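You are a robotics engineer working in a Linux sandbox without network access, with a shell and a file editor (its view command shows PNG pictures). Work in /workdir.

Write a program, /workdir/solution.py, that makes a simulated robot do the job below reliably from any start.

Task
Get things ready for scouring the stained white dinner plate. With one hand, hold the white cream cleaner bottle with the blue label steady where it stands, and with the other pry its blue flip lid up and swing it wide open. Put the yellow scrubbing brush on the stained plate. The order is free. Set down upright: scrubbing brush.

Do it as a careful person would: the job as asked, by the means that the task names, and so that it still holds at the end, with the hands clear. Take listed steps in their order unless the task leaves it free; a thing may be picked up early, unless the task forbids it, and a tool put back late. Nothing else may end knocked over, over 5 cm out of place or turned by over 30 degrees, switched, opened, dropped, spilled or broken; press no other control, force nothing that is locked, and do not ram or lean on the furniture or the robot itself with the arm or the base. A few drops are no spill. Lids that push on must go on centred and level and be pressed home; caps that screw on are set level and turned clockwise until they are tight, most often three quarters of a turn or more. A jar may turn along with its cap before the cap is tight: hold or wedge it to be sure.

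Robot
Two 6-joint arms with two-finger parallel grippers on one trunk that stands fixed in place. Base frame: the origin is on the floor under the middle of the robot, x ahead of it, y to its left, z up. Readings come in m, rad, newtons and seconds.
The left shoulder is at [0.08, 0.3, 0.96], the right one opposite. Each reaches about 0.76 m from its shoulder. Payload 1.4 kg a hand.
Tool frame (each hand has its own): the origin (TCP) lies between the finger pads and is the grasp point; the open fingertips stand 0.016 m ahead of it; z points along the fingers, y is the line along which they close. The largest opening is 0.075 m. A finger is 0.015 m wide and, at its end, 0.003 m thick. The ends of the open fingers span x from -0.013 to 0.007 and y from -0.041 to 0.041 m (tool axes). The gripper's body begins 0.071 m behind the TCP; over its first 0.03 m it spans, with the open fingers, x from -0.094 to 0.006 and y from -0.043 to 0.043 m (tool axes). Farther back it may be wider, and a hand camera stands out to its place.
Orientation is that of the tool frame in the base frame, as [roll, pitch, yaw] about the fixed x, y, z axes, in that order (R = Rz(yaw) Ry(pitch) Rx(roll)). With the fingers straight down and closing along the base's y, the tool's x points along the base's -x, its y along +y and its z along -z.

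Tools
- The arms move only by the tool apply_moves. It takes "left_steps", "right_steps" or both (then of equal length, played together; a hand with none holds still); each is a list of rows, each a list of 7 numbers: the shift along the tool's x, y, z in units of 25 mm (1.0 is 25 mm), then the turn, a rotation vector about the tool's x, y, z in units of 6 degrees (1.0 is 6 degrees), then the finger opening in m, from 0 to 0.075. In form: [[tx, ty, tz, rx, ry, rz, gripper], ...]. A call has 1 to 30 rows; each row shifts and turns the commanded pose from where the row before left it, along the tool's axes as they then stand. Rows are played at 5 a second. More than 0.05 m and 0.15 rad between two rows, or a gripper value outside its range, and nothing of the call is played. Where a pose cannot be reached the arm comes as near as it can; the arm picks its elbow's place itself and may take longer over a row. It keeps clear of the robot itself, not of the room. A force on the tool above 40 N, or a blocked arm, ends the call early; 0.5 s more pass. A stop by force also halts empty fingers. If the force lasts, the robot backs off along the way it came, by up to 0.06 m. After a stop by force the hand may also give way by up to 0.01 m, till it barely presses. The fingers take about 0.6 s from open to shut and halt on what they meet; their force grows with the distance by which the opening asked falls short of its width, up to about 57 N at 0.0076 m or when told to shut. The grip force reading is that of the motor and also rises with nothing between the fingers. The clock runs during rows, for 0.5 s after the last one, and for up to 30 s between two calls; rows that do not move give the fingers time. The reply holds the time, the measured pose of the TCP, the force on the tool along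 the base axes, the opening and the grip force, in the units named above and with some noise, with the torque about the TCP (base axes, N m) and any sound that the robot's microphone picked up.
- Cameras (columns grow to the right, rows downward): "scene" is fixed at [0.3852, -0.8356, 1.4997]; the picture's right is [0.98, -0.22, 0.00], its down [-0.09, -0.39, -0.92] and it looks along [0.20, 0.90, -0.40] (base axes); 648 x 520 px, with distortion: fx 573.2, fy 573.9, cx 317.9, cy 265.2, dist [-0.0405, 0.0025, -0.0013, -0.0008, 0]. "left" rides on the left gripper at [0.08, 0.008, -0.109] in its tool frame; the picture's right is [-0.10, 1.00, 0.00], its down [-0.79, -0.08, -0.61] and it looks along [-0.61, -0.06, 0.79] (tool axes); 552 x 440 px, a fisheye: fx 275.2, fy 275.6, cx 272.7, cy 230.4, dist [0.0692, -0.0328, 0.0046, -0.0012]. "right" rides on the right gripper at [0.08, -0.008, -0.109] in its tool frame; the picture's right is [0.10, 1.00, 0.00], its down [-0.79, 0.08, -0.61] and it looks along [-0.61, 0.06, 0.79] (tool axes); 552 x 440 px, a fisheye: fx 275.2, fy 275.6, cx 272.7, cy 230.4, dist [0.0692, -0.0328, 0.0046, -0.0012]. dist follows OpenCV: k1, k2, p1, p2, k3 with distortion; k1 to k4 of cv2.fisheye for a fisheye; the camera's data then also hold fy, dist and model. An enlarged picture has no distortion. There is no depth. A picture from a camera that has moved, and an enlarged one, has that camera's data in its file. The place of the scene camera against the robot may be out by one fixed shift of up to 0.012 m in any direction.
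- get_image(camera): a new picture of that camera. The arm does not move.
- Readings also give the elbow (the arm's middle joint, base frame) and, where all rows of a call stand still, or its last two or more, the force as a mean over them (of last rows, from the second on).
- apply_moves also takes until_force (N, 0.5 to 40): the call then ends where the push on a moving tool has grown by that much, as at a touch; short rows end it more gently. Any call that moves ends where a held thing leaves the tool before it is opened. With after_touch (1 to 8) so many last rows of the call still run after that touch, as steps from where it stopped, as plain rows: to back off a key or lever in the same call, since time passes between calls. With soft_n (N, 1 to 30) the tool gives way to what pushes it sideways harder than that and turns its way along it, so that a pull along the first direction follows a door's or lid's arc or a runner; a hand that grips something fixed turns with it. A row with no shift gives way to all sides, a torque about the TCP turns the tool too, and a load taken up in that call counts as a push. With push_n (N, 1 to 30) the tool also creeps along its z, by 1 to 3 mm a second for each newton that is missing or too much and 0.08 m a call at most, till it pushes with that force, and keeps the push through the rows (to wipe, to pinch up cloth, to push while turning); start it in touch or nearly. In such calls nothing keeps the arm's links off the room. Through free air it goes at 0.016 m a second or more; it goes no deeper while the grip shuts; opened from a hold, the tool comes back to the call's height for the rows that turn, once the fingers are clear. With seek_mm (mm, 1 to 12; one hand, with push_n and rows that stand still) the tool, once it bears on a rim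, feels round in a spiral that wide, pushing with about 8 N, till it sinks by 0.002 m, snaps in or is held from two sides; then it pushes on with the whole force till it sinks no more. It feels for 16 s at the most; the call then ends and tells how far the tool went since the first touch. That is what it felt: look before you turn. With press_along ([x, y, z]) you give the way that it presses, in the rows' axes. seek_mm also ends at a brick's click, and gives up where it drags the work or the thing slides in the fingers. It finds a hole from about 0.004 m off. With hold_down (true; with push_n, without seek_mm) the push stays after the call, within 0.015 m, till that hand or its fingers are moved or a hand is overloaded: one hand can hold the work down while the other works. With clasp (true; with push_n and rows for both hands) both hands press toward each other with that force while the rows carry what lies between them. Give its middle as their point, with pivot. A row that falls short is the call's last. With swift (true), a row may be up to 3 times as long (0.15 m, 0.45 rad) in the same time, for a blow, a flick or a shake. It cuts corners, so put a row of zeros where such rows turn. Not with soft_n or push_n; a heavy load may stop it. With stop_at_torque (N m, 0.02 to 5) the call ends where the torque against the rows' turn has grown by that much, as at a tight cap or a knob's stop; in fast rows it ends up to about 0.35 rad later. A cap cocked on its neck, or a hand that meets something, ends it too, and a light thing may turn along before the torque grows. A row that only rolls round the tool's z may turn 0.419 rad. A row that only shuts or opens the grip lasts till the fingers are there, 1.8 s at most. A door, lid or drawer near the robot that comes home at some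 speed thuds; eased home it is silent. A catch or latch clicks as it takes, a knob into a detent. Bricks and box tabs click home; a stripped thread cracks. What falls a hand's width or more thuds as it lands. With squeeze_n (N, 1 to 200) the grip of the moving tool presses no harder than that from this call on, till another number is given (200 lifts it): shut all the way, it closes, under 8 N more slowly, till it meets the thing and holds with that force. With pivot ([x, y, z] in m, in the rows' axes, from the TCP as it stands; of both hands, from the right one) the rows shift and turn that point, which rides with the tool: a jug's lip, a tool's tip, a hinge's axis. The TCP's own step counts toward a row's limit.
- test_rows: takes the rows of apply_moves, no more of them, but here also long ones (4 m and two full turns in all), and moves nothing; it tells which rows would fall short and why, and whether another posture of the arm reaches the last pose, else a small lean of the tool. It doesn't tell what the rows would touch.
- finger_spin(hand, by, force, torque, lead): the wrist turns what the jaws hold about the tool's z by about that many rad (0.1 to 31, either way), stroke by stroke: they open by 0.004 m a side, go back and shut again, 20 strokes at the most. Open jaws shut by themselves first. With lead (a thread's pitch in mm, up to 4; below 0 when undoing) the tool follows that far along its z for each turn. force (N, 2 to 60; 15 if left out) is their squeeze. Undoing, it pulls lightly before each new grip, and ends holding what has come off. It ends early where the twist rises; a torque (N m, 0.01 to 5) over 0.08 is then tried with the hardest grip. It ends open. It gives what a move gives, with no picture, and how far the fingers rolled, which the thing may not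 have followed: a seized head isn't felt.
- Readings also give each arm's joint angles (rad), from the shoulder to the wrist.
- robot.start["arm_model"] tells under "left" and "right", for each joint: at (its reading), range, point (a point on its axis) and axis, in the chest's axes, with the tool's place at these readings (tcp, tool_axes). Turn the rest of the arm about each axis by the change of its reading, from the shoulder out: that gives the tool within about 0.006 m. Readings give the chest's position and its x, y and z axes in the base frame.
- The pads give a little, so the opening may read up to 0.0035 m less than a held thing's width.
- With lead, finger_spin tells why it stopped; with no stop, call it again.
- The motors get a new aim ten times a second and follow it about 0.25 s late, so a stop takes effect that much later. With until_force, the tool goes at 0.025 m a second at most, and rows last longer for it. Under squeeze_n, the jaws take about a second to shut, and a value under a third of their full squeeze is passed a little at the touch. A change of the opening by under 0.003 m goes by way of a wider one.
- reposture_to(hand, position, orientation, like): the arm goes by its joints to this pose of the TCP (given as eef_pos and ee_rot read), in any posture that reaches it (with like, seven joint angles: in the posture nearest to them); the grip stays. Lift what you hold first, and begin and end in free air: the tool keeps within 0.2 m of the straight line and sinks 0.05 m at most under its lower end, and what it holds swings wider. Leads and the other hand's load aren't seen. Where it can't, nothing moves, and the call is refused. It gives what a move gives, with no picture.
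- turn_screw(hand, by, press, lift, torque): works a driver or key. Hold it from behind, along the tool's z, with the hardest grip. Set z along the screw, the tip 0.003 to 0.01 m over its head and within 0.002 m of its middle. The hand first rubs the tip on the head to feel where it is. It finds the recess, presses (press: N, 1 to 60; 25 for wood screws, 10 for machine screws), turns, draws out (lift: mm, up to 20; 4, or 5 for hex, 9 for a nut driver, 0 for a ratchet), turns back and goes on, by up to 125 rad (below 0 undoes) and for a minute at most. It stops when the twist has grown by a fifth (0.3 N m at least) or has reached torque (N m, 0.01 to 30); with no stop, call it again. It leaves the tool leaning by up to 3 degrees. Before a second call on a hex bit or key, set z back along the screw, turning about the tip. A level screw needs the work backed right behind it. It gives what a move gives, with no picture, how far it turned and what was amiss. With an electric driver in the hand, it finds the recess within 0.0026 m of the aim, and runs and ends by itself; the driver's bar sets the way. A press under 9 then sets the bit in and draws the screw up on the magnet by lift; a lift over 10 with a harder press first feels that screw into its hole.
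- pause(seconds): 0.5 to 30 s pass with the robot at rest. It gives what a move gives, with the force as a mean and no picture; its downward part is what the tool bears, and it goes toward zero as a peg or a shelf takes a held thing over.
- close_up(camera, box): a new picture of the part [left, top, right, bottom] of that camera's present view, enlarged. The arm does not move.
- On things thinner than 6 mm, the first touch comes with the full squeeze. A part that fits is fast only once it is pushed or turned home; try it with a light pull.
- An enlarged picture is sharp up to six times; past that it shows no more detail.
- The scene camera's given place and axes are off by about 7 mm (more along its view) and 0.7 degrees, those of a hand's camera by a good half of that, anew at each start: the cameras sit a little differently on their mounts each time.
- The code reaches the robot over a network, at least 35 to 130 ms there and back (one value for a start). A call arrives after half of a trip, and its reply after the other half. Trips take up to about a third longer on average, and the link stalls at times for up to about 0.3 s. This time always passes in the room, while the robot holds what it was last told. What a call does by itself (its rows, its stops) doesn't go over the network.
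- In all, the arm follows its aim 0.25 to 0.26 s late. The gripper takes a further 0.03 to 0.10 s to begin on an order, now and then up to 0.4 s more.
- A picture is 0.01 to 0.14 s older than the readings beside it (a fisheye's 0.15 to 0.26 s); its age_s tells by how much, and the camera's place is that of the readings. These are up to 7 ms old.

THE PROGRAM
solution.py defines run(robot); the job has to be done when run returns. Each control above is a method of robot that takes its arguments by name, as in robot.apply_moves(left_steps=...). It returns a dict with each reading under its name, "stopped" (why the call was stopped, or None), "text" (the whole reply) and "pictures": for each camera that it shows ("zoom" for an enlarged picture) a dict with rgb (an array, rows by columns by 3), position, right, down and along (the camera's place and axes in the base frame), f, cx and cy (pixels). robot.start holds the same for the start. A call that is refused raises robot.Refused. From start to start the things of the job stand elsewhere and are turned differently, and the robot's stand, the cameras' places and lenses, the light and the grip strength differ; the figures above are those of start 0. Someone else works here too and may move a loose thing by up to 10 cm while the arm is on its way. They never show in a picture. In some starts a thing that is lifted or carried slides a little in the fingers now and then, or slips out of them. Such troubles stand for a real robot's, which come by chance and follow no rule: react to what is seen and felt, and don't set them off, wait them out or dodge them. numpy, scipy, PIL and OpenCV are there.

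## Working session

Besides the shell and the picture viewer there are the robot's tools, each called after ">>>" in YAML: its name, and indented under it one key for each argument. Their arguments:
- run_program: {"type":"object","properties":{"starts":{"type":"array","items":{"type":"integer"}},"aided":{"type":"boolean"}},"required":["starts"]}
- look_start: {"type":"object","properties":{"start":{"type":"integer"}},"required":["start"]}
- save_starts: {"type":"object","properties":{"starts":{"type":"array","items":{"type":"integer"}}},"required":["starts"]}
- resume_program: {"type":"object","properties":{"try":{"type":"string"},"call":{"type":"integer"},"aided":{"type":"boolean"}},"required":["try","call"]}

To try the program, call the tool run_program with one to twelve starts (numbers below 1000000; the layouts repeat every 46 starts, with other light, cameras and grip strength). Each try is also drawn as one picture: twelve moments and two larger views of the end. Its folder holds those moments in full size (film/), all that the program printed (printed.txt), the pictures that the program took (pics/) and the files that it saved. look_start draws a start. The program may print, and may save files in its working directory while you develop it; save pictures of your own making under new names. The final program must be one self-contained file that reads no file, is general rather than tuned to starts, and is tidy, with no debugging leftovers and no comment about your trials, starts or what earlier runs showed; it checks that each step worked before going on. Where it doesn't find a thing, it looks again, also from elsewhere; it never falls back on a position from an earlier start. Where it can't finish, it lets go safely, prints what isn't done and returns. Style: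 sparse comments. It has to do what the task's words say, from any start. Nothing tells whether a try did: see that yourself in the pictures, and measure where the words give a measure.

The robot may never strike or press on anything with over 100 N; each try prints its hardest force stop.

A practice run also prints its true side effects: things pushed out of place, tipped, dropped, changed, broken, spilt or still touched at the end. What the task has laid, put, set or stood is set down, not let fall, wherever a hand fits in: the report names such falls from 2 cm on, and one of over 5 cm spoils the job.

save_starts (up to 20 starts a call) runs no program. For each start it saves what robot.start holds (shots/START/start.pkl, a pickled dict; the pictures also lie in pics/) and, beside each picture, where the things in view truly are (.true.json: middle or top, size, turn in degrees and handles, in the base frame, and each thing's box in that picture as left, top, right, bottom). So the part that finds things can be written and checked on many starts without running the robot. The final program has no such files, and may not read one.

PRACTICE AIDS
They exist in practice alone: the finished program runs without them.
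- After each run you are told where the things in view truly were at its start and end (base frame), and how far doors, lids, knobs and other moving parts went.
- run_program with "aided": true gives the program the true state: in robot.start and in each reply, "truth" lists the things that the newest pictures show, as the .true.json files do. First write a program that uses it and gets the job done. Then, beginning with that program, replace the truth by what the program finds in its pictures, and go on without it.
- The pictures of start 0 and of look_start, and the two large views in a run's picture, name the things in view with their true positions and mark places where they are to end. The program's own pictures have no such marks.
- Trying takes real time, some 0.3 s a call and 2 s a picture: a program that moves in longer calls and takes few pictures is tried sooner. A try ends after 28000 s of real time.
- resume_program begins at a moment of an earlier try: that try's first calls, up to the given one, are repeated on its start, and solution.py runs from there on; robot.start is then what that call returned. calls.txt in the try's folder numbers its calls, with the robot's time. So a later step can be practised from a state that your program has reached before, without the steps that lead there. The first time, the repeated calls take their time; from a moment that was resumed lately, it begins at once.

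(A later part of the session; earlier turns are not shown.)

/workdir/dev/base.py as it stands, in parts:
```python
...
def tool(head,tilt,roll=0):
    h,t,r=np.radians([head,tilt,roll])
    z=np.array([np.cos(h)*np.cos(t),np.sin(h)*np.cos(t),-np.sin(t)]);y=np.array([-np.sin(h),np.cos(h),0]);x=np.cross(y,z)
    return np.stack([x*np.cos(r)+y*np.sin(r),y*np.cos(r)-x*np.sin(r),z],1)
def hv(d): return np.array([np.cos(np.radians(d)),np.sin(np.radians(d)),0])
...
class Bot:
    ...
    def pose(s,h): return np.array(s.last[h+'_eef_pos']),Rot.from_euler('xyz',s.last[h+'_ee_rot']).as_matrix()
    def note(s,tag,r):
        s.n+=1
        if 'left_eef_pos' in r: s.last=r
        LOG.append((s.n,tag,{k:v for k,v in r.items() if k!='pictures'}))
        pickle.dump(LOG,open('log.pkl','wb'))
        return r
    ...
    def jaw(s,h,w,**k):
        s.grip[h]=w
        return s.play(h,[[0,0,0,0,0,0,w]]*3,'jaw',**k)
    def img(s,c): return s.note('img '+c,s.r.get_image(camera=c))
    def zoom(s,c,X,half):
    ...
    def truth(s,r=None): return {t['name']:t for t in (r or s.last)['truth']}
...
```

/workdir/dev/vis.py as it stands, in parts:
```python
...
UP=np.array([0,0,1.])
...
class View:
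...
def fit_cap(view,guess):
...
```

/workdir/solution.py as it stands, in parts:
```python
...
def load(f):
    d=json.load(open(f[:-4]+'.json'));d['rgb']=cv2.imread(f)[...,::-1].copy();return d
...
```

```bash
cd /workdir; cat dev/kin.py; cat dev/last.sh; cat dev/showlog.py; cat dev/mont.py; tail -60 solution.py; cat shots/7/pics/000_scene.true.json
```

```text
import numpy as np
from scipy.spatial.transform import Rotation as Rot
L1,L2,BEND,L4,L5,OFF=0.264,0.2521,0.2405,0.0740,0.1666,0.0435
LO=np.array([-2.58,-1.535,0.24,-1.535,-1.535,-2.059]);HI=np.array([2.58,2.059,3.054,1.535,1.535,2.059])
def ik(side,p,R):
    """side +1 left, -1 right. returns q (yaw,shoulder,elbow,pitch,side,roll) & slack in reach"""
    x,y,z=R[...,0],R[...,1],R[...,2]
    W=p-L5*z-OFF*x-np.array([0.06,0.3*side,0.96])
    a=np.arctan2(W[...,1],W[...,0]);c,s=np.cos(a),np.sin(a)
    e=np.stack([c,s,0*c],-1);n=np.stack([-s,c,0*c],-1)
    zn=(z*n).sum(-1);q5=np.arcsin(np.clip(zn,-1,1))
    t=np.arctan2((z*e).sum(-1),z[...,2]);t=np.where(t<-1,t+2*np.pi,t)
    r=np.hypot(W[...,0],W[...,1])-0.02-L4*np.sin(t);h=W[...,2]-L4*np.cos(t)
    d=np.hypot(r,h)
    b=np.arccos(np.clip((d*d-L1**2-L2**2)/(2*L1*L2),-1,1))
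    q1=np.arctan2(r,h)-np.arctan2(L2*np.sin(b),L1+L2*np.cos(b))
    q3=b+BEND;q4=t-q1-q3
    x0=e*np.cos(t)[...,None]+np.array([0,0,-1.])*np.sin(t)[...,None]
    q6=np.arctan2(-(y*x0).sum(-1),(x*x0).sum(-1))
    return np.stack([a,q1,q3,q4,q5,q6],-1),L1+L2-d
def tool(head,tilt,roll=0):
    h,t,r=np.radians([head,tilt,roll])
    z=np.array([np.cos(h)*np.cos(t),np.sin(h)*np.cos(t),-np.sin(t)]);y=np.array([-np.sin(h),np.cos(h),0]);x=np.cross(y,z)
    return np.stack([x*np.cos(r)+y*np.sin(r),y*np.cos(r)-x*np.sin(r),z],1)
def ok(side,p,R,m=0.005,jm=0.08):
    q,s=ik(side,p,R)
    lo=LO+jm;lo[2]=0
    return (s>m)&np.all(q>lo,-1)&np.all(q<HI-jm,-1)
cd /workdir; d=$(ls -d runs/* | tail -1); cat $d/printed.txt | tail -${4:-12}; python3 dev/showlog.py $d $1 ${3:-0} | grep -v -e zoom -e img | sed 's/ o0.0[0-9]* g[0-9.]*//; s/\[left_mean force/[Lm/; s/\[right_mean force/[Rm/'; python3 dev/mont.py dev/m.png 3 0.7 $(ls $d/pics/*.png | tail -$2)
import pickle,sys,numpy as np
from scipy.spatial.transform import Rotation as Rot
L=pickle.load(open(sys.argv[1]+'/log.pkl','rb'));h=sys.argv[2];a=int(sys.argv[3]) if len(sys.argv)>3 else 0
for n,t,r in L:
    if n<a: continue
    o=f'{n} {t}'
    if h+'_eef_pos' in r and not t.startswith('img'):
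        o+=f" t{r['time']} p{r[h+'_eef_pos']} r{[round(float(v),1) for v in np.degrees(r[h+"_ee_rot"])]} F{r[h+'_contact_force']} o{r[h+'_opening']} g{r[h+'_grip_force']}"
    if r.get('stopped'): o+=' STOP '+str(r['stopped'])
    for k,v in r.items():
        if ' ' in k and not any(w in k for w in('joint angles','chest','joints allow')): o+=f' [{k}: {v}]'
        if k=='sound':o+=f' [{k}: {v}]'
    for x in r.get('truth',[]):
        if x['name']=='cream cleaner flip lid':o+=f" lid{x['now']} {x['centre']}"
    print(o)
import sys,cv2,numpy as np
# usage: mont.py out cols scale files...
out,cols,sc=sys.argv[1],int(sys.argv[2]),float(sys.argv[3]); fs=sys.argv[4:]
ims=[cv2.imread(f) for f in fs]
H=max(i.shape[0] for i in ims);W=max(i.shape[1] for i in ims)
g=[]
for f,i in zip(fs,ims):
    c=np.zeros((H,W,3),np.uint8);c[:i.shape[0],:i.shape[1]]=i
    c=cv2.resize(c,None,fx=sc,fy=sc,interpolation=cv2.INTER_AREA if sc<1 else cv2.INTER_CUBIC)
    p=f.split('/');cv2.putText(c,(p[-3] if len(p)>2 else '')+'/'+p[-1][:-4],(3,12),0,0.45,(0,255,0),1);g.append(c)
while len(g)%cols:g.append(np.zeros_like(g[0]))
cv2.imwrite(out,np.vstack([np.hstack(g[i:i+cols]) for i in range(0,len(g),cols)]))
    c=x[:3];u=unit(np.array([x[3],x[4],1.]));d=eye-c;h=d@u;e=d-h*u;D=np.linalg.norm(e);e/=D;s=np.cross(u,e)
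    g=np.arccos(CAP_R/D);P=[];N=[]
    a=np.linspace(-g,g,24)[1:-1];r=np.outer(np.cos(a),e)+np.outer(np.sin(a),s)
    P.append(c+CAP_LOW*u+CAP_R*r);N.append(np.cross(np.cross(u,r),P[-1]-eye));N[-1]*=-np.sign(N[-1]@u)[:,None]
    for k in(-1,1):
        r=np.cos(g)*e+k*np.sin(g)*s;P.append(c+CAP_R*r+np.outer(np.linspace(CAP_LOW+0.001,CAP_TOP-0.003,14),u));N.append(np.tile(r,(14,1)))
    b=0.002
    if h>CAP_TOP-b: a=np.linspace(g,2*np.pi-g,24)[1:-1]
    r=np.outer(np.cos(a),e)+np.outer(np.sin(a),s);Q=c+(CAP_TOP-b)*u+(CAP_R-b)*r
    n=unit(np.cross(np.cross(u,r),Q-eye));n*=np.sign(n@u)[:,None]
    P.append(Q+b*n);N.append(n)
    return np.vstack(P),unit(np.vstack(N))
def fit_outline(view,fmap,outline,x0,spread,reaches):
    x=np.array(x0,float);fmap=cv2.GaussianBlur(fmap,(0,0),0.8)
    for reach in reaches:
        P,N=outline(x,view.pos);uv=view.project(P);n=unit(view.project(P+1e-4*N)-uv)
        t=np.linspace(-reach-3,reach+3,int(4*reach+13))
        g=-np.gradient(gaussian_filter(np.nan_to_num(sample(fmap,uv[:,None]+t[:,None]*n[:,None]),nan=0.5),(0,1.5+reach/6)),axis=1)
        k=np.argmax((g*np.exp(-0.5*(t/reach)**2))[:,1:-1],1)+1;i=np.arange(len(k))
        a,b,c=g[i,k-1],g[i,k],g[i,k+1];off=t[k]+(t[1]-t[0])*np.clip(0.5*(a-c)/(a-2*b+c-1e-9),-1,1)
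        hit=uv+off[:,None]*n;w=np.clip(b/(np.percentile(b,75)+1e-6),0,1);w[w<0.25]=0
        w[np.any((hit<3)|(hit>[view.w-4,view.h-4]),1)]=0
        sc=max(0.7,reach/5)
        def res(y):
            r=((view.project(outline(y,view.pos)[0])-hit)*n).sum(1)/sc
            return np.concatenate([w*np.sign(r)*np.sqrt(np.log1p(r*r)),(y-x0)/spread])
        x=least_squares(res,x,x_scale=spread,diff_step=None,max_nfev=12).x
    r=((view.project(outline(x,view.pos)[0])-hit)*n).sum(1)
    return x,np.mean((w>0)&(abs(r)<1.5))
def fit_cap(view,guess):
    b=blue(cv2.GaussianBlur(view.rgb,(0,0),1));m=cv2.morphologyEx((b>0.5).astype(np.uint8),cv2.MORPH_CLOSE,np.ones((5,5)))
    n,lab,st,cen=cv2.connectedComponentsWithStats(m);D=np.linalg.norm(guess-view.pos);px=view.f[0]/D;best=None
    for k in range(1,n):
        if not 0.25<st[k,4]/(px*px*0.0011)<2.5: continue
        if np.linalg.norm(cen[k]-view.project(guess))>0.06*px: continue
        x0=np.r_[view.pos+view.ray(cen[k])*D,0,0]
        x,q=fit_outline(view,b,cap_outline,x0,np.array([.03,.03,.03,.05,.05]),[0.006*px,0.003*px,0.0012*px+1,2.5])
        if best is None or q>best[1]:best=x,q
    return best
def draw(view,P,im=None,col=(0,255,0)):
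    im=view.rgb.astype(np.uint8).copy() if im is None else im
    for u in view.project(P):
        if np.all(abs(u)<5000):cv2.circle(im,(int(u[0]*16),int(u[1]*16)),16,col,-1,cv2.LINE_AA,4)
    return im
def run(robot):
    b=Bot(robot);b.grip={'left':0.0,'right':0.075};b.img('scene');T=b.truth()
    c=np.array(T['cream cleaner']['centre']);c[2]=1.105;yaw=T['cream cleaner']['yaw'];n=hv(yaw-90)
    b.go('right',[0.5,-0.2,1.36],tool(-5,0))
    b.zoom('scene',[0.46,-0.2,1.36],0.09);b.zoom('scene',[0.36,-0.2,1.36],0.2)
    b.go('right',[0.5,-0.2,1.36],tool(-5,0,-90))
    b.zoom('scene',[0.40,-0.2,1.36],0.16)
    R=tool(yaw+90,15)
    pad=np.array([0.006,0,0.005])
    b.go('right',c+0.12*n+0.04*UP,R)
    b.go('right',c+0.05*n+0.03*UP,R)
    for d,z in((0.0,0.012),(0,0.005),(0,0.002),(0,0.002),(0,0.002)):
        x,q=fit_cap(View(b.zoom('right',c,0.05)['pictures']['zoom']),c);c=x[:3]
        p,Q=b.pose('right');t=p+Q@pad-c;print('cap',x.round(4),q,'pad rel',t@n,t@hv(yaw),t[2])
        b.shift('right',0.8*((d-t@n)*n+(z-t[2])*UP-(t@hv(yaw))*hv(yaw)),n=3)
    b.zoom('right',c,0.04);b.zoom('scene',c,0.05)
{"time_s": 0.0, "things": [{"name": "cream cleaner", "centre": [0.62, 0.137, 1.003], "size": [0.08, 0.046, 0.205], "yaw": -43.0, "tilt": 0, "foot_top_z": [0.9, 1.105], "box": [300, 266, 348, 389]}, {"name": "cream cleaner flip lid", "centre": [0.62, 0.137, 1.11], "handles": [[0.605, 0.121, 1.107]], "moves": "turns", "axis": [-0.73, 0.68, 0.0], "pivot": [0.634, 0.152, 1.107], "now": -0.0, "shut_open": [0.0, 150.0], "box": [312, 255, 337, 269]}, {"name": "scrubbing brush", "centre": [0.565, -0.057, 0.942], "size": [0.163, 0.063, 0.084], "yaw": -62.0, "tilt": 0, "foot_top_z": [0.9, 0.984], "handles": [[0.561, -0.049, 0.975]], "box": [271, 381, 362, 474]}, {"name": "dinner plate", "centre":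 [0.805, -0.113, 0.912], "size": [0.27, 0.266, 0.025], "yaw": -2.0, "tilt": 0, "foot_top_z": [0.9, 0.925], "box": [398, 386, 601, 496]}, {"name": "dishwasher power button", "centre": [0.445, 0.23, 0.771], "handles": [[0.443, 0.23, 0.771]], "moves": "slides", "axis": [1.0, 0.0, 0.0], "now": -0.0, "shut_open": [0.0, 0.002]}, {"name": "dishwasher program dial", "centre": [0.436, 0.17, 0.777], "handles": [[0.433, 0.17, 0.777]], "moves": "turns", "axis": [1.0, 0.0, 0.0], "pivot": [0.447, 0.17, 0.777], "now": 0.0, "shut_open": [0.0, 240.0]}, {"name": "dishwasher start button", "centre": [0.445, -0.11, 0.771], "handles": [[0.443, -0.11, 0.771]], "moves": "slides", "axis": [1.0, 0.0, 0.0], "now": -0.0, "shut_open": [0.0, 0.002]}, {"name": "middle cupboard drawer", "centre": [0.656, -0.436, 0.771], "handles": [[0.412, -0.436, 0.788]], "moves": "slides", "axis": [-1.0, 0.0, 0.0], "now": 0.0, "shut_open": [0.0, 0.473]}]}
```

View /workdir/start0/pics/000_scene.png

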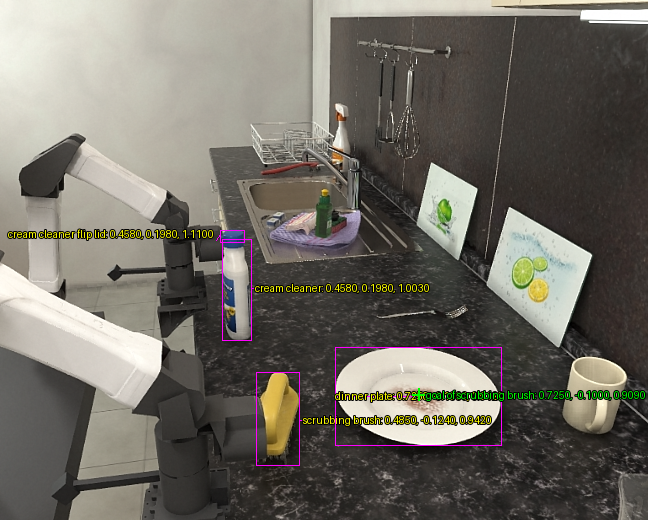

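```bash
cd /workdir; ls runs/015_start7 runs/015_start7/pics runs/016_start7/pics; python3 dev/mont.py dev/m.png 3 0.7 runs/016_start7/pics/*.png; cat runs/011_start7/calls.txt | head -30
```

```text
runs/015_start7:
calls.txt
film
film.png
log.pkl
pics
printed.txt
solution.py

runs/015_start7/pics:
042_scene.json
042_scene.png
048_zoom.json
048_zoom.png

runs/016_start7/pics:
018_scene.json
018_scene.png
020_scene.json
020_scene.png
021_zoom.json
021_zoom.png
022_zoom.json
022_zoom.png
024_zoom.json
024_zoom.png
028_zoom.json
028_zoom.png
030_zoom.json
030_zoom.png
032_zoom.json
032_zoom.png
034_zoom.json
034_zoom.png
037_zoom.json
037_zoom.png
039_zoom.json
039_zoom.png
040_zoom.json
040_zoom.png
1 2.0 s apply_moves
2 4.8 s apply_moves
3 6.8 s apply_moves
4 9.5 s apply_moves
5 12.9 s apply_moves
6 13.8 s apply_moves
7 13.9 s get_image
8 15.4 s apply_moves
9 16.2 s apply_moves
10 18.3 s apply_moves
11 19.5 s apply_moves
12 24.2 s apply_moves
13 25.4 s apply_moves
14 26.3 s apply_moves
15 26.4 s close_up
16 26.6 s get_image
17 26.7 s close_up
18 26.9 s get_image
```

View /workdir/dev/m.png

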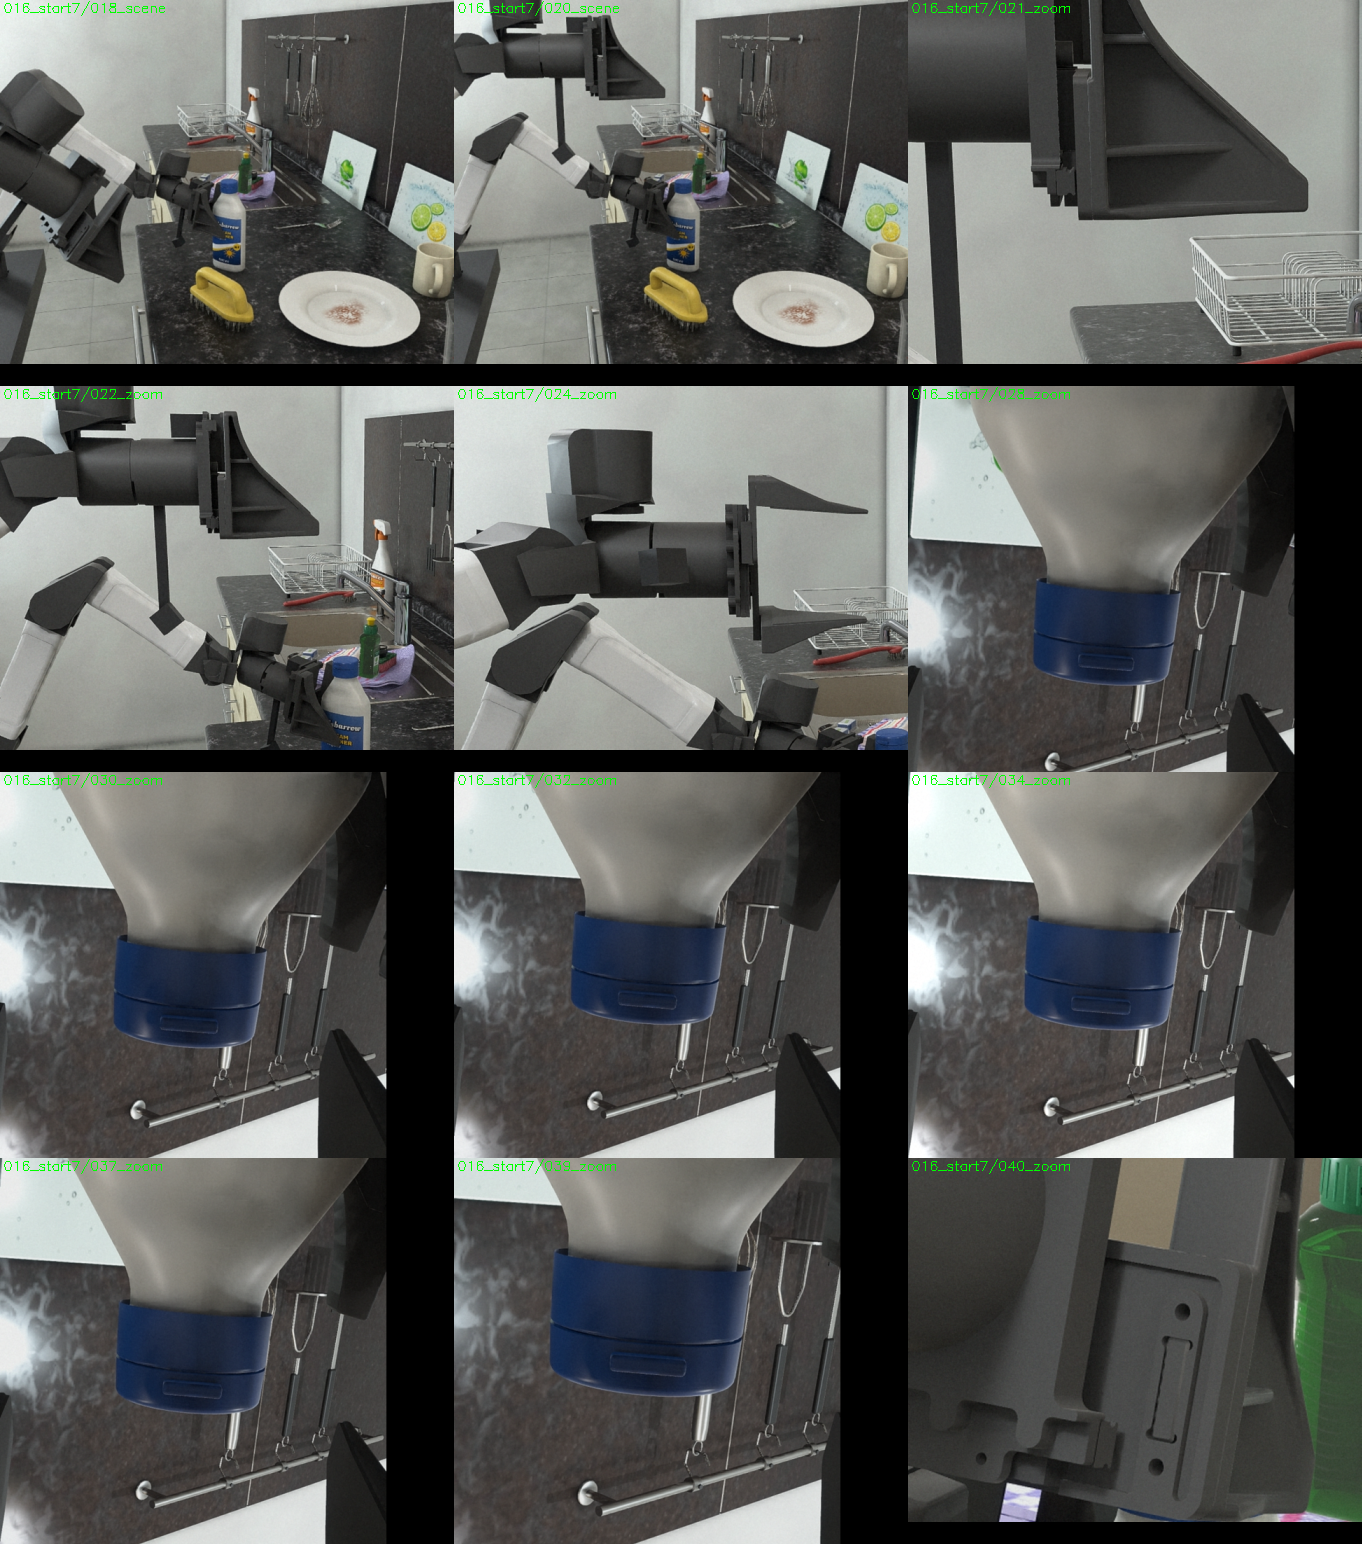

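```bash
cd /workdir; cat > dev/lay.py <<'E'
import json,numpy as np
LAY={}
for s in range(46):
    T={}
    for c in('scene','left','right'):
        for t in json.load(open(f'/workdir/shots/{s}/pics/000_{c}.true.json'))['things']: T.setdefault(t['name'],t)
    LAY[s]=T
def wrap(a): return (a+180)%360-180
if __name__=='__main__':
  for s,T in LAY.items():
    b=T['cream cleaner'];c=np.array(b['centre']);psi=wrap(b['yaw']-90)
    o=f'{s:2d} B({c[0]:.2f},{c[1]:5.2f}) psi{psi:5.0f}'
    for n,g in(('L',1),('R',-1)):
        d=c[:2]-[0.06,0.3*g];a=np.degrees(np.arctan2(d[1],d[0]));o+=f' {n} d{np.hypot(*d):.2f} r{a:4.0f} al{wrap(a-psi-180):5.0f}'
    r=T['scrubbing brush'];p=T['dinner plate']
    o+=f" br({r['centre'][0]:.2f},{r['centre'][1]:5.2f}) {r['yaw']:4.0f} pl({p['centre'][0]:.2f},{p['centre'][1]:5.2f}) dR{np.hypot(p['centre'][0]-.06,p['centre'][1]+.3):.2f}"
    print(o)
E
python3 dev/lay.py; cat runs/011_start7/solution.py | tail -22
```

```text
 0 B(0.46, 0.20) psi -173 L d0.41 r -14 al  -21 R d0.64 r  51 al   44 br(0.48,-0.12)   72 pl(0.72,-0.10) dR0.69
 1 B(0.50, 0.10) psi  -64 L d0.48 r -25 al -141 R d0.59 r  42 al  -74 br(0.56,-0.09)   33 pl(0.82,-0.23) dR0.76
 2 B(0.59, 0.16) psi  -19 L d0.55 r -14 al -175 R d0.71 r  41 al -120 br(0.55,-0.14)  -46 pl(0.82,-0.18) dR0.77
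 3 B(0.50, 0.05) psi  -67 L d0.50 r -30 al -143 R d0.56 r  39 al  -74 br(0.43,-0.13)  -58 pl(0.72,-0.08) dR0.70
 4 B(0.60, 0.10) psi  -72 L d0.58 r -20 al -128 R d0.67 r  36 al  -72 br(0.51,-0.07)   43 pl(0.77,-0.27) dR0.71
 5 B(0.52, 0.21) psi   -4 L d0.47 r -11 al  173 R d0.69 r  48 al -128 br(0.51,-0.08) -138 pl(0.82,-0.19) dR0.77
 6 B(0.56, 0.15) psi   79 L d0.53 r -16 al   85 R d0.68 r  42 al  143 br(0.47, 0.02) -153 pl(0.72,-0.09) dR0.69
 7 B(0.62, 0.14) psi -133 L d0.58 r -16 al  -63 R d0.71 r  38 al   -9 br(0.56,-0.06)  -62 pl(0.81,-0.11) dR0.77
 8 B(0.56, 0.15) psi -145 L d0.53 r -17 al  -52 R d0.67 r  42 al    7 br(0.39,-0.14)  -96 pl(0.67,-0.16) dR0.62
 9 B(0.52, 0.17) psi -165 L d0.48 r -16 al  -31 R d0.65 r  46 al   31 br(0.40,-0.15)   75 pl(0.69,-0.25) dR0.63
10 B(0.60, 0.14) psi  -79 L d0.57 r -17 al -118 R d0.69 r  39 al  -62 br(0.63,-0.17)   87 pl(0.82,-0.18) dR0.77
11 B(0.43, 0.22) psi   21 L d0.38 r -13 al  146 R d0.63 r  54 al -147 br(0.47, 0.05) -178 pl(0.74,-0.01) dR0.74
12 B(0.61, 0.20) psi   -6 L d0.56 r -10 al  176 R d0.74 r  42 al -132 br(0.51,-0.13) -144 pl(0.82,-0.20) dR0.77
13 B(0.50, 0.20) psi -166 L d0.45 r -13 al  -27 R d0.67 r  49 al   35 br(0.53, 0.04)  -24 pl(0.77,-0.01) dR0.77
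14 B(0.59, 0.20) psi  125 L d0.54 r -11 al   44 R d0.72 r  43 al   98 br(0.51,-0.11)   85 pl(0.79,-0.17) dR0.74
15 B(0.53, 0.03) psi    0 L d0.54 r -30 al  150 R d0.57 r  35 al -145 br(0.51,-0.22)  141 pl(0.75,-0.20) dR0.70
16 B(0.47, 0.07) psi   47 L d0.47 r -29 al  104 R d0.56 r  42 al  175 br(0.56,-0.13)  -66 pl(0.77,-0.12) dR0.73
17 B(0.46, 0.11) psi -121 L d0.44 r -26 al  -85 R d0.57 r  46 al  -13 br(0.54,-0.14)  -45 pl(0.77,-0.23) dR0.71
18 B(0.39, 0.28) psi    8 L d0.33 r  -3 al  169 R d0.67 r  60 al -128 br(0.43, 0.16) -180 pl(0.75,-0.03) dR0.74
19 B(0.41, 0.12) psi  -77 L d0.39 r -27 al -130 R d0.55 r  51 al  -52 br(0.53,-0.02) -173 pl(0.77,-0.16) dR0.72
20 B(0.60, 0.04) psi   20 L d0.60 r -26 al  134 R d0.64 r  32 al -168 br(0.47,-0.02)  101 pl(0.82,-0.19) dR0.77
21 B(0.56, 0.11) psi   61 L d0.53 r -21 al   98 R d0.65 r  39 al  158 br(0.55,-0.15) -144 pl(0.82,-0.12) dR0.78
22 B(0.49, 0.20) psi  -41 L d0.44 r -13 al -152 R d0.66 r  49 al  -90 br(0.51,-0.08) -122 pl(0.82,-0.18) dR0.77
23 B(0.53, 0.28) psi  158 L d0.47 r  -2 al   20 R d0.75 r  51 al   73 br(0.50, 0.03)  -25 pl(0.77,-0.09) dR0.74
24 B(0.52, 0.17) psi  -14 L d0.47 r -16 al  178 R d0.66 r  46 al -120 br(0.58,-0.04)   41 pl(0.82,-0.16) dR0.77
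25 B(0.62, 0.21) psi   -6 L d0.57 r  -9 al  177 R d0.76 r  42 al -132 br(0.62,-0.10)   89 pl(0.82,-0.16) dR0.77
26 B(0.58, 0.14) psi  -41 L d0.55 r -17 al -156 R d0.69 r  40 al  -99 br(0.55,-0.14)  103 pl(0.82,-0.18) dR0.77
27 B(0.63, 0.27) psi -152 L d0.57 r  -3 al  -31 R d0.81 r  45 al   17 br(0.57,-0.04)  -93 pl(0.80,-0.08) dR0.77
28 B(0.53, 0.10) psi  167 L d0.51 r -23 al  -10 R d0.61 r  40 al   53 br(0.58,-0.11)   13 pl(0.82,-0.15) dR0.77
29 B(0.52, 0.08) psi -111 L d0.51 r -26 al  -95 R d0.60 r  40 al  -29 br(0.38,-0.19)  170 pl(0.66,-0.29) dR0.60
30 B(0.50, 0.10) psi  -93 L d0.49 r -24 al -111 R d0.60 r  42 al  -45 br(0.50,-0.09)   -3 pl(0.74,-0.13) dR0.70
31 B(0.54, 0.25) psi  -51 L d0.48 r  -6 al -135 R d0.73 r  49 al  -80 br(0.52,-0.01)   85 pl(0.75,-0.15) dR0.71
32 B(0.49, 0.04) psi   36 L d0.50 r -31 al  113 R d0.55 r  39 al -177 br(0.48,-0.28)  121 pl(0.76,-0.28) dR0.70
33 B(0.53, 0.28) psi -115 L d0.47 r  -2 al  -67 R d0.75 r  51 al  -14 br(0.51,-0.15)  130 pl(0.75,-0.09) dR0.72
34 B(0.59, 0.04) psi -120 L d0.59 r -27 al  -87 R d0.63 r  32 al  -28 br(0.58,-0.19)  -98 pl(0.77,-0.17) dR0.72
35 B(0.62,-0.01) psi -100 L d0.63 r -29 al -109 R d0.63 r  28 al  -52 br(0.49,-0.23)  -72 pl(0.77,-0.29) dR0.71
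36 B(0.59, 0.17) psi  -22 L d0.54 r -14 al -172 R d0.71 r  42 al -116 br(0.45,-0.00)   24 pl(0.77,-0.01) dR0.77
37 B(0.49,-0.07) psi  -67 L d0.56 r -40 al -153 R d0.49 r  29 al  -84 br(0.59,-0.30)   88 pl(0.79,-0.27) dR0.73
38 B(0.63, 0.22) psi  -90 L d0.57 r  -8 al  -98 R d0.77 r  42 al  -48 br(0.48, 0.08) -124 pl(0.75, 0.02) dR0.76
39 B(0.43, 0.15) psi  -30 L d0.40 r -22 al -172 R d0.59 r  50 al -100 br(0.55,-0.14) -105 pl(0.77,-0.19) dR0.72
40 B(0.53, 0.29) psi -143 L d0.47 r  -1 al  -38 R d0.76 r  51 al   14 br(0.53, 0.10) -137 pl(0.72,-0.17) dR0.67
41 B(0.60, 0.12) psi  -45 L d0.57 r -18 al -153 R d0.69 r  38 al  -97 br(0.61,-0.19)   96 pl(0.81,-0.15) dR0.76
42 B(0.64,-0.12) psi -137 L d0.71 r -36 al  -79 R d0.61 r  17 al  -26 br(0.47,-0.34)   32 pl(0.62,-0.61) dR0.64
43 B(0.59, 0.18) psi  -76 L d0.54 r -13 al -117 R d0.71 r  42 al  -62 br(0.50,-0.23)   55 pl(0.78,-0.22) dR0.73
44 B(0.51, 0.14) psi  161 L d0.48 r -19 al   -0 R d0.63 r  44 al   63 br(0.55,-0.19) -100 pl(0.80,-0.33) dR0.74
45 B(0.55, 0.06) psi   57 L d0.55 r -26 al   97 R d0.61 r  36 al  159 br(0.56,-0.25)  151 pl(0.81,-0.17) dR0.76
        d=np.array(X)-p['position'];z=d@p['along'];u=p['cx']+p['f']*(d@p['right'])/z;v=p['cy']+p['f']*(d@p['down'])/z
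        w=half*p['f']/z;hh=w*0.8
        u=np.clip(u,w,648-w);v=np.clip(v,hh,520-hh)
        return s.note('zoom',s.r.close_up(camera=c,box=[int(u-w),int(v-hh),int(u+w),int(v+hh)]))
    def truth(s,r=None): return {t['name']:t for t in (r or s.last)['truth']}
    def ready(s):
        for h,g in(('left',1),('right',-1)):
            p,R=s.pose(h)
            s.go(h,[0.27,p[1],1.0]);s.go(h,[0.36,0.3*g,1.17],tool(-20*g,40))
    def fine(s,h,p,R,**k):
        s.go(h,p,R,**k);s.go(h,p,R)
def run(robot):
    b=Bot(robot);b.grip={'left':0.075,'right':0.075};b.img('scene');T=b.truth()
    c=np.array(T['cream cleaner']['centre']);c[2]=0;yaw=T['cream cleaner']['yaw'];n=hv(yaw-90)
    a=hv(yaw);R=tool(yaw,12)
    b.fine('left',c-0.018*a+UP*1.0,R)
    b.jaw('left',0,squeeze_n=40)
    b.shift('left',-UP*0.02,n=3)
    R=tool(yaw+90,0,90)
    b.go('right',c+0.12*n+UP*(1.107+0.0375),R)
    b.fine('right',c+0.07*n+UP*(1.107+0.0375),R)
    b.zoom('right',c+0.02*n+UP*1.1,0.07);b.zoom('scene',c+UP*1.1,0.1);b.img('right')
```

```bash
cd /workdir; cat >> dev/base.py <<'E'
class Bot2(Bot):
    def __init__(s,robot,cmd=None):
        super().__init__(robot);s.cmd={h:s.pose(h) for h in('left','right')}
    def rows(s,h,poses,step=0.02,turn=0.1):
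        p,R=s.cmd[h];out=[]
        for P,Q in poses:
            w=Rot.from_matrix(R.T@Q).as_rotvec()
            n=max(1,int(np.ceil(max(np.linalg.norm(P-p)/step,np.linalg.norm(w)/turn))))
            d=(P-p)/n;dR=Rot.from_rotvec(w/n).as_matrix()
            for i in range(n):
                out.append([*(R.T@d/0.025),*(np.degrees(w/n)/6),s.grip[h]]);R=R@dR
            p=P
        s.cmd[h]=(np.array(p),R)
        return [[float(v) for v in r] for r in out]
    def play(s,h,rows,tag='',**k):
        r=super().play(h,rows,tag,**k)
        if r['stopped']: s.cmd[h]=s.pose(h)
        return r
    def go(s,h,p,R=None,tag='go',step=0.02,turn=0.1,**k):
        if R is None:R=s.cmd[h][1]
        return s.play(h,s.rows(h,[(np.array(p),R)],step,turn),tag,**k)
    def shift(s,h,d,tag='shift',n=1,**k):
        return s.go(h,s.cmd[h][0]+d,tag=tag,step=max(np.linalg.norm(d),1e-6)/n*1.001,**k)
    def rep(s,h,p,R):
        q=s.last[h+'_joint angles']
        r=s.note('rep',s.r.reposture_to(hand=h,position=[float(v) for v in p],orientation=[float(v) for v in Rot.from_matrix(R).as_euler('xyz')],like=q));s.cmd[h]=(np.array(p),R);return r
    def err(s,h):
        p,R=s.pose(h);P,Q=s.cmd[h]
        return ((p-P)*1000).round(1),np.degrees(Rot.from_matrix(Q.T@R).as_rotvec()).round(1)
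    def dither(s,h,a=0.008,b=0.04,n=8):
        p,R=s.cmd[h];ps=[]
        for i in range(n):
            k=(-1)**i*(1-i/n)
            ps.append((p+k*a*np.array([1,1,1.]),R@Rot.from_rotvec(k*b*np.ones(3)).as_matrix()))
        return s.play(h,s.rows(h,ps+[(p,R)],0.05,0.15),'dither')
E
cat > dev/exp.py <<'E'
def run(robot):
    b=Bot2(robot);b.img('scene');T=b.truth()
    c=np.array(T['cream cleaner']['centre']);c[2]=0;yaw=T['cream cleaner']['yaw'];psi=yaw-90;n=hv(psi)
    for h,g in(('left',1),('right',-1)):
        p,R=b.pose(h);b.go(h,[0.27,p[1],1.0]);print(h,'up',*b.err(h))
        b.rep(h,[0.36,0.3*g,1.17],tool(-20*g,40));print('rep',*b.err(h),b.last['time'])
    a=hv(psi-90);R=tool(psi-90,12)
    b.go('left',c-0.12*a+UP*1.03,R);print('pre',*b.err('left'))
    b.go('left',c-0.018*a+UP*1.0,R);print('at',*b.err('left'))
    b.jaw('left',0,squeeze_n=40);b.shift('left',-UP*0.02,n=3)
    R=tool(psi,5)
    h='right'
    b.go(h,c-0.10*n+UP*1.14,R);print('pre',*b.err(h))
    for d in([0,0,.01],[0,0,-.01],[.01,0,0],[-.01,0,0],[0,.01,0],[0,-.01,0]):
        b.shift(h,np.array(d));e=b.err(h);b.dither(h);print(d,*e,'dither',*b.err(h))
    b.go(h,c-0.05*n+UP*1.13,R);print('near',*b.err(h))
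    x,q=fit_cap(View(b.zoom('right',c+UP*1.105,0.06)['pictures']['zoom']),c+UP*1.11);print(x,q,c)
    b.zoom('scene',c+UP*1.1,0.15)
E
cat dev/base.py dev/vis.py dev/exp.py > solution.py
```

```text
(no output)
```

>>> run_program:
  starts: [32]
  aided: true

```text
start 32: the program ran to its end; ended at 37 s after 25 calls; force stops 0; side effects: cream cleaner is still touched; picture: runs/017_start32/film.png
truly, at the start (base frame, m): cream cleaner middle [0.491, 0.045, 1.003], turned 126.0 degrees; cream cleaner flip lid middle [0.491, 0.045, 1.11], turned to -0.0 degrees (shut 0.0, open 150.0); scrubbing brush middle [0.476, -0.276, 0.942], turned 121.0 degrees; dinner plate middle [0.755, -0.283, 0.912], turned -111.0 degrees; dishwasher start button middle [0.445, -0.26, 0.771], slid to -0.0 (shut 0.0, open 0.002); dishwasher power button middle [0.445, 0.08, 0.771], slid to -0.0 (shut 0.0, open 0.002); dishwasher program dial middle [0.436, 0.02, 0.777], turned to 0.0 degrees (shut 0.0, open 240.0)
truly, at the end (base frame, m): cream cleaner middle [0.491, 0.039, 1.003], turned 126.0 degrees; cream cleaner flip lid middle [0.488, 0.037, 1.111], turned to -0.0 degrees (shut 0.0, open 150.0); scrubbing brush middle [0.476, -0.276, 0.942], turned 121.0 degrees; dinner plate middle [0.755, -0.283, 0.912], turned -111.0 degrees; dishwasher program dial middle [0.436, 0.02, 0.777], turned to 0.0 degrees (shut 0.0, open 240.0); dishwasher power button middle [0.445, 0.08, 0.771], slid to -0.0 (shut 0.0, open 0.002); dishwasher start button middle [0.445, -0.26, 0.771], slid to -0.0 (shut 0.0, open 0.002)
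truly, parts that move: cream cleaner flip lid turns from 0 (shut) to 150 (open) degrees: -0 at the start, -0 to -0 on the way, -0 at the end; dishwasher start button slides from 0 (shut) to 2 (open) mm: -0 at the start, -0 to -0 on the way, -0 at the end; dishwasher power button slides from 0 (shut) to 2 (open) mm: -0 at the start, -0 to -0 on the way, -0 at the end; dishwasher program dial turns from 0 (shut) to 240 (open) degrees: 0 at the start, 0 to 0 on the way, 0 at the end
left up [ 0.7  0.6 -4.8] [ 0.   0.7 -0.1]
rep [ 1.3 -0.6 -0.8] [-0.2  0.3 -0.1] 2.8
right up [ 0.1  0.2 -1.8] [ 0.   0.6 -0.1]
rep [ 1.7 -0.2  2.7] [ 0.8 -0.7 -0.2] 5.7
pre [0.9 2.3 2.3] [-0.5 -0.3  0.4]
at [-3.4  1.6 -1.9] [ 0.3  0.3 -0.2]
pre [-0.6 -1.2  6. ] [-0.1 -0.1  0.4]
[0, 0, 0.01] [-0.6 -0.8 -1.5] [-0.1  0.2  0.4] dither [ 0.   0.2 -0.3] [ 0.2 -0.2  0.1]
[0, 0, -0.01] [-0.2 -0.2 -0.2] [ 0.2 -0.   0.1] dither [ 0.5 -0.  -0.5] [ 0.1 -0.2 -0. ]
[0.01, 0, 0] [-2.3 -1.4 -4. ] [0.2 0.3 0. ] dither [-0.2  0.7 -1.4] [-0.1 -0.1  0.1]
[-0.01, 0, 0] [1.9 1.6 2.4] [-0.3 -0.7  0. ] dither [-0.1 -0.6 -0.7] [ 0.3 -0.2 -0. ]
[0, 0.01, 0] [-2.9 -2.8 -4.2] [ 0.   0.3 -0.2] dither [-1.3  0.4  0.1] [-0.1 -0.2  0. ]
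[0, -0.01, 0] [ 0.6  2.4 -0.3] [ 0.  -0.3  0.1] dither [-0.6 -0.3 -1.7] [-0.1 -0.  -0.3]
near [-2.8 -1.8 -3.9] [ 0.2  0.5 -0.2]
[0.49831234 0.03247857 1.08897079 0.05059568 0.01573522] 0.9027777777777778 [0.491 0.045 0.   ]
```

```bash
cd /workdir; tail -4 runs/017_start32/calls.txt; cat > dev/exp.py <<'E'
def run(robot):
    b=Bot2(robot);b.grip={'left':0.0,'right':0.075};b.img('scene');T=b.truth()
    c=np.array(T['cream cleaner']['centre']);c[2]=1.09;yaw=T['cream cleaner']['yaw'];psi=yaw-90;n=hv(psi);h='right'
    pad=np.array([0.007,0,0.004])
    b.dither(h)
    for d,z in((-0.02,0.008),(0,0.003),(0,0.003)):
        x,q=fit_cap(View(b.zoom('right',c,0.05)['pictures']['zoom']),c);c=x[:3]
        p,Q=b.pose('right');t=p+Q@pad-c;print('cap',x.round(4),q,'pad rel',np.round([t@n,t@hv(yaw),t[2]],4))
        b.shift('right',((d-t@n)*n+(z-t[2])*UP-(t@hv(yaw))*hv(yaw)),n=3);b.dither(h,0.005,0.03)
    x,q=fit_cap(View(b.zoom('right',c,0.05)['pictures']['zoom']),c);c=x[:3]
    p,Q=b.pose('right');t=p+Q@pad-c;print('cap',x.round(4),q,'pad rel',np.round([t@n,t@hv(yaw),t[2]],4))
    b.img(h)
    b.jaw(h,0.0,squeeze_n=200)
    b.zoom('right',c,0.04);b.zoom('scene',c,0.05);b.img(h)
E
cat dev/base.py dev/vis.py dev/exp.py > solution.py
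```

```text
22 35.9 s apply_moves
23 37.0 s apply_moves
24 37.1 s close_up
25 37.2 s close_up
```

>>> resume_program:
  try: "runs/017_start32"
  call: 23
  aided: true

```text
start 32: the program ran to its end; ended at 53 s after 18 calls; force stops 0; side effects: cream cleaner is still touched; cream cleaner lid is still touched; picture: runs/018_start32/film.png
truly, at the start (base frame, m): cream cleaner middle [0.491, 0.045, 1.003], turned 126.0 degrees; cream cleaner flip lid middle [0.491, 0.045, 1.11], turned to -0.0 degrees (shut 0.0, open 150.0); scrubbing brush middle [0.476, -0.276, 0.942], turned 121.0 degrees; dinner plate middle [0.755, -0.283, 0.912], turned -111.0 degrees; dishwasher start button middle [0.445, -0.26, 0.771], slid to -0.0 (shut 0.0, open 0.002); dishwasher power button middle [0.445, 0.08, 0.771], slid to -0.0 (shut 0.0, open 0.002); dishwasher program dial middle [0.436, 0.02, 0.777], turned to 0.0 degrees (shut 0.0, open 240.0)
truly, at the end (base frame, m): cream cleaner middle [0.491, 0.039, 1.003], turned 126.0 degrees; cream cleaner flip lid middle [0.488, 0.036, 1.111], turned to -0.0 degrees (shut 0.0, open 150.0); scrubbing brush middle [0.476, -0.276, 0.942], turned 121.0 degrees; dinner plate middle [0.755, -0.283, 0.912], turned -111.0 degrees; dishwasher program dial middle [0.436, 0.02, 0.777], turned to 0.0 degrees (shut 0.0, open 240.0); dishwasher power button middle [0.445, 0.08, 0.771], slid to -0.0 (shut 0.0, open 0.002); dishwasher start button middle [0.445, -0.26, 0.771], slid to -0.0 (shut 0.0, open 0.002)
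truly, parts that move: cream cleaner flip lid turns from 0 (shut) to 150 (open) degrees: -0 at the start, -0 to -0 on the way, -0 at the end; dishwasher start button slides from 0 (shut) to 2 (open) mm: -0 at the start, -0 to -0 on the way, -0 at the end; dishwasher power button slides from 0 (shut) to 2 (open) mm: -0 at the start, -0 to -0 on the way, -0 at the end; dishwasher program dial turns from 0 (shut) to 240 (open) degrees: 0 at the start, 0 to 0 on the way, 0 at the end
cap [0.4963 0.0331 1.0891 0.0546 0.0225] 0.8333333333333334 pad rel [-0.045   0.0132  0.0332]
cap [0.4985 0.0343 1.0905 0.0451 0.0243] 0.7083333333333334 pad rel [-0.0224 -0.0002  0.0056]
cap [ 0.5035  0.0359  1.0957  0.0187 -0.0332] 0.5277777777777778 pad rel [-0.005   0.0024 -0.0042]
cap [0.4994 0.0344 1.0928 0.0474 0.0074] 0.6527777777777778 pad rel [ 0.0048 -0.0022  0.0085]
```

```bash
cd /workdir; bash dev/last.sh right 6 0 6
```

```text
cap [0.4963 0.0331 1.0891 0.0546 0.0225] 0.8333333333333334 pad rel [-0.045   0.0132  0.0332]
cap [0.4985 0.0343 1.0905 0.0451 0.0243] 0.7083333333333334 pad rel [-0.0224 -0.0002  0.0056]
cap [ 0.5035  0.0359  1.0957  0.0187 -0.0332] 0.5277777777777778 pad rel [-0.005   0.0024 -0.0042]
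cap [0.4994 0.0344 1.0928 0.0474 0.0074] 0.6527777777777778 pad rel [ 0.0048 -0.0022  0.0085]
2 dither t39.5 p[0.4494, 0.0153, 1.1296] r[-176.4, 85.0, -140.4] F[0.0, -0.1, 0.1] lid-0.0 [0.488, 0.037, 1.111]
4 shift t40.7 p[0.475, 0.0187, 1.1046] r[179.7, 84.7, -144.5] F[-3.1, -1.6, -0.9] lid-0.0 [0.488, 0.037, 1.111]
5 dither t43.1 p[0.4777, 0.019, 1.1034] r[-179.0, 84.9, -142.8] F[-0.9, -1.0, -0.5] lid-0.0 [0.488, 0.037, 1.111]
7 shift t44.4 p[0.4942, 0.0322, 1.1011] r[-179.0, 84.8, -142.9] F[-3.2, -2.4, -1.4] lid-0.0 [0.488, 0.037, 1.111]
8 dither t46.7 p[0.4954, 0.0329, 1.0989] r[-179.6, 84.7, -143.4] F[-0.8, 1.5, -0.4] lid-0.0 [0.488, 0.037, 1.111]
10 shift t48.0 p[0.4983, 0.0344, 1.111] r[-179.9, 85.7, -143.8] F[-3.6, -2.9, -2.3] lid-0.0 [0.488, 0.037, 1.111]
11 dither t50.4 p[0.5018, 0.0334, 1.1086] r[-177.2, 85.0, -141.2] F[-1.9, -0.3, -1.1] lid-0.0 [0.488, 0.037, 1.111]
14 jaw t52.3 p[0.5014, 0.0344, 1.1088] r[-177.5, 85.0, -141.3] F[-0.8, 0.8, -0.6] [Lm: [-0.48, 0.58, 3.67]] [Rm: [-0.23, -0.23, -0.02]] lid-0.0 [0.488, 0.036, 1.111]
```

View /workdir/dev/m.png

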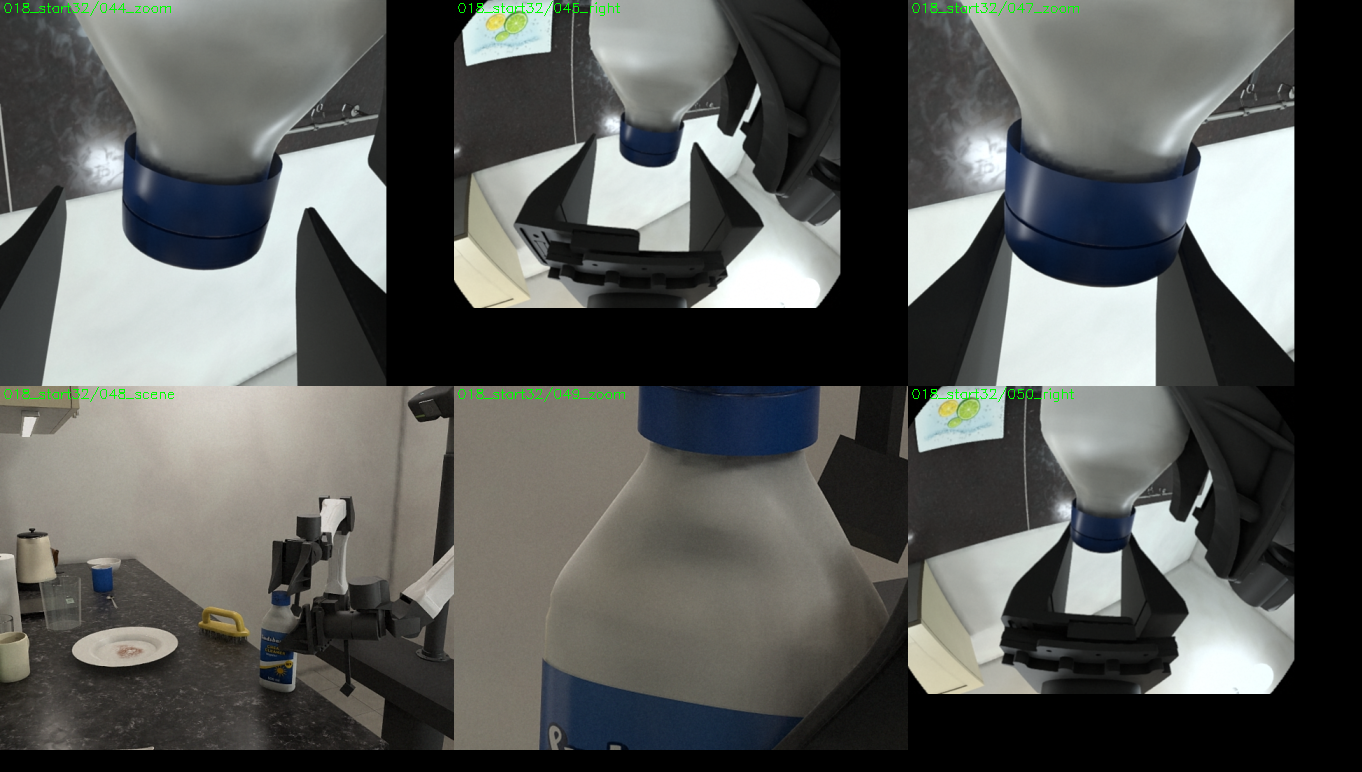

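```bash
cd /workdir; tail -7 runs/018_start32/calls.txt; cat > dev/exp.py <<'E'
def arc(b,h,piv,axis,angs,**k):
    p,R=b.cmd[h];ps=[]
    for a in angs:
        Q=Rot.from_rotvec(axis*np.radians(a)).as_matrix();ps.append((piv+Q@(p-piv),Q@R))
    return b.play(h,b.rows(h,ps),'arc',**k)
def run(robot):
    b=Bot2(robot);b.grip={'left':0.0,'right':0.075};b.img('scene');T=b.truth()
    c=np.array(T['cream cleaner flip lid']['centre']);yaw=T['cream cleaner']['yaw'];psi=yaw-90;n=hv(psi);h='right'
    b.shift(h,-0.004*UP);b.dither(h,0.005,0.03)
    b.jaw(h,0.0,squeeze_n=200)
    b.zoom('scene',c,0.05);b.zoom('right',b.pose(h)[0],0.04)
    ax=np.cross(n,UP);piv=b.pose(h)[0]-0.02*n-0.008*UP
    for i in range(5):
        arc(b,h,piv,ax,[2,4]);b.img('scene');print(b.last['right_torque'],b.last['right_opening'],b.last['right_grip_force'],*b.err(h))
    b.zoom('scene',c,0.05);b.zoom('right',b.pose(h)[0],0.04)
E
cat dev/base.py dev/vis.py dev/exp.py > solution.py
```

```text
35 50.4 s close_up
36 50.6 s get_image
37 52.3 s apply_moves
38 52.4 s close_up
39 52.4 s get_image
40 52.5 s close_up
41 52.5 s get_image
```

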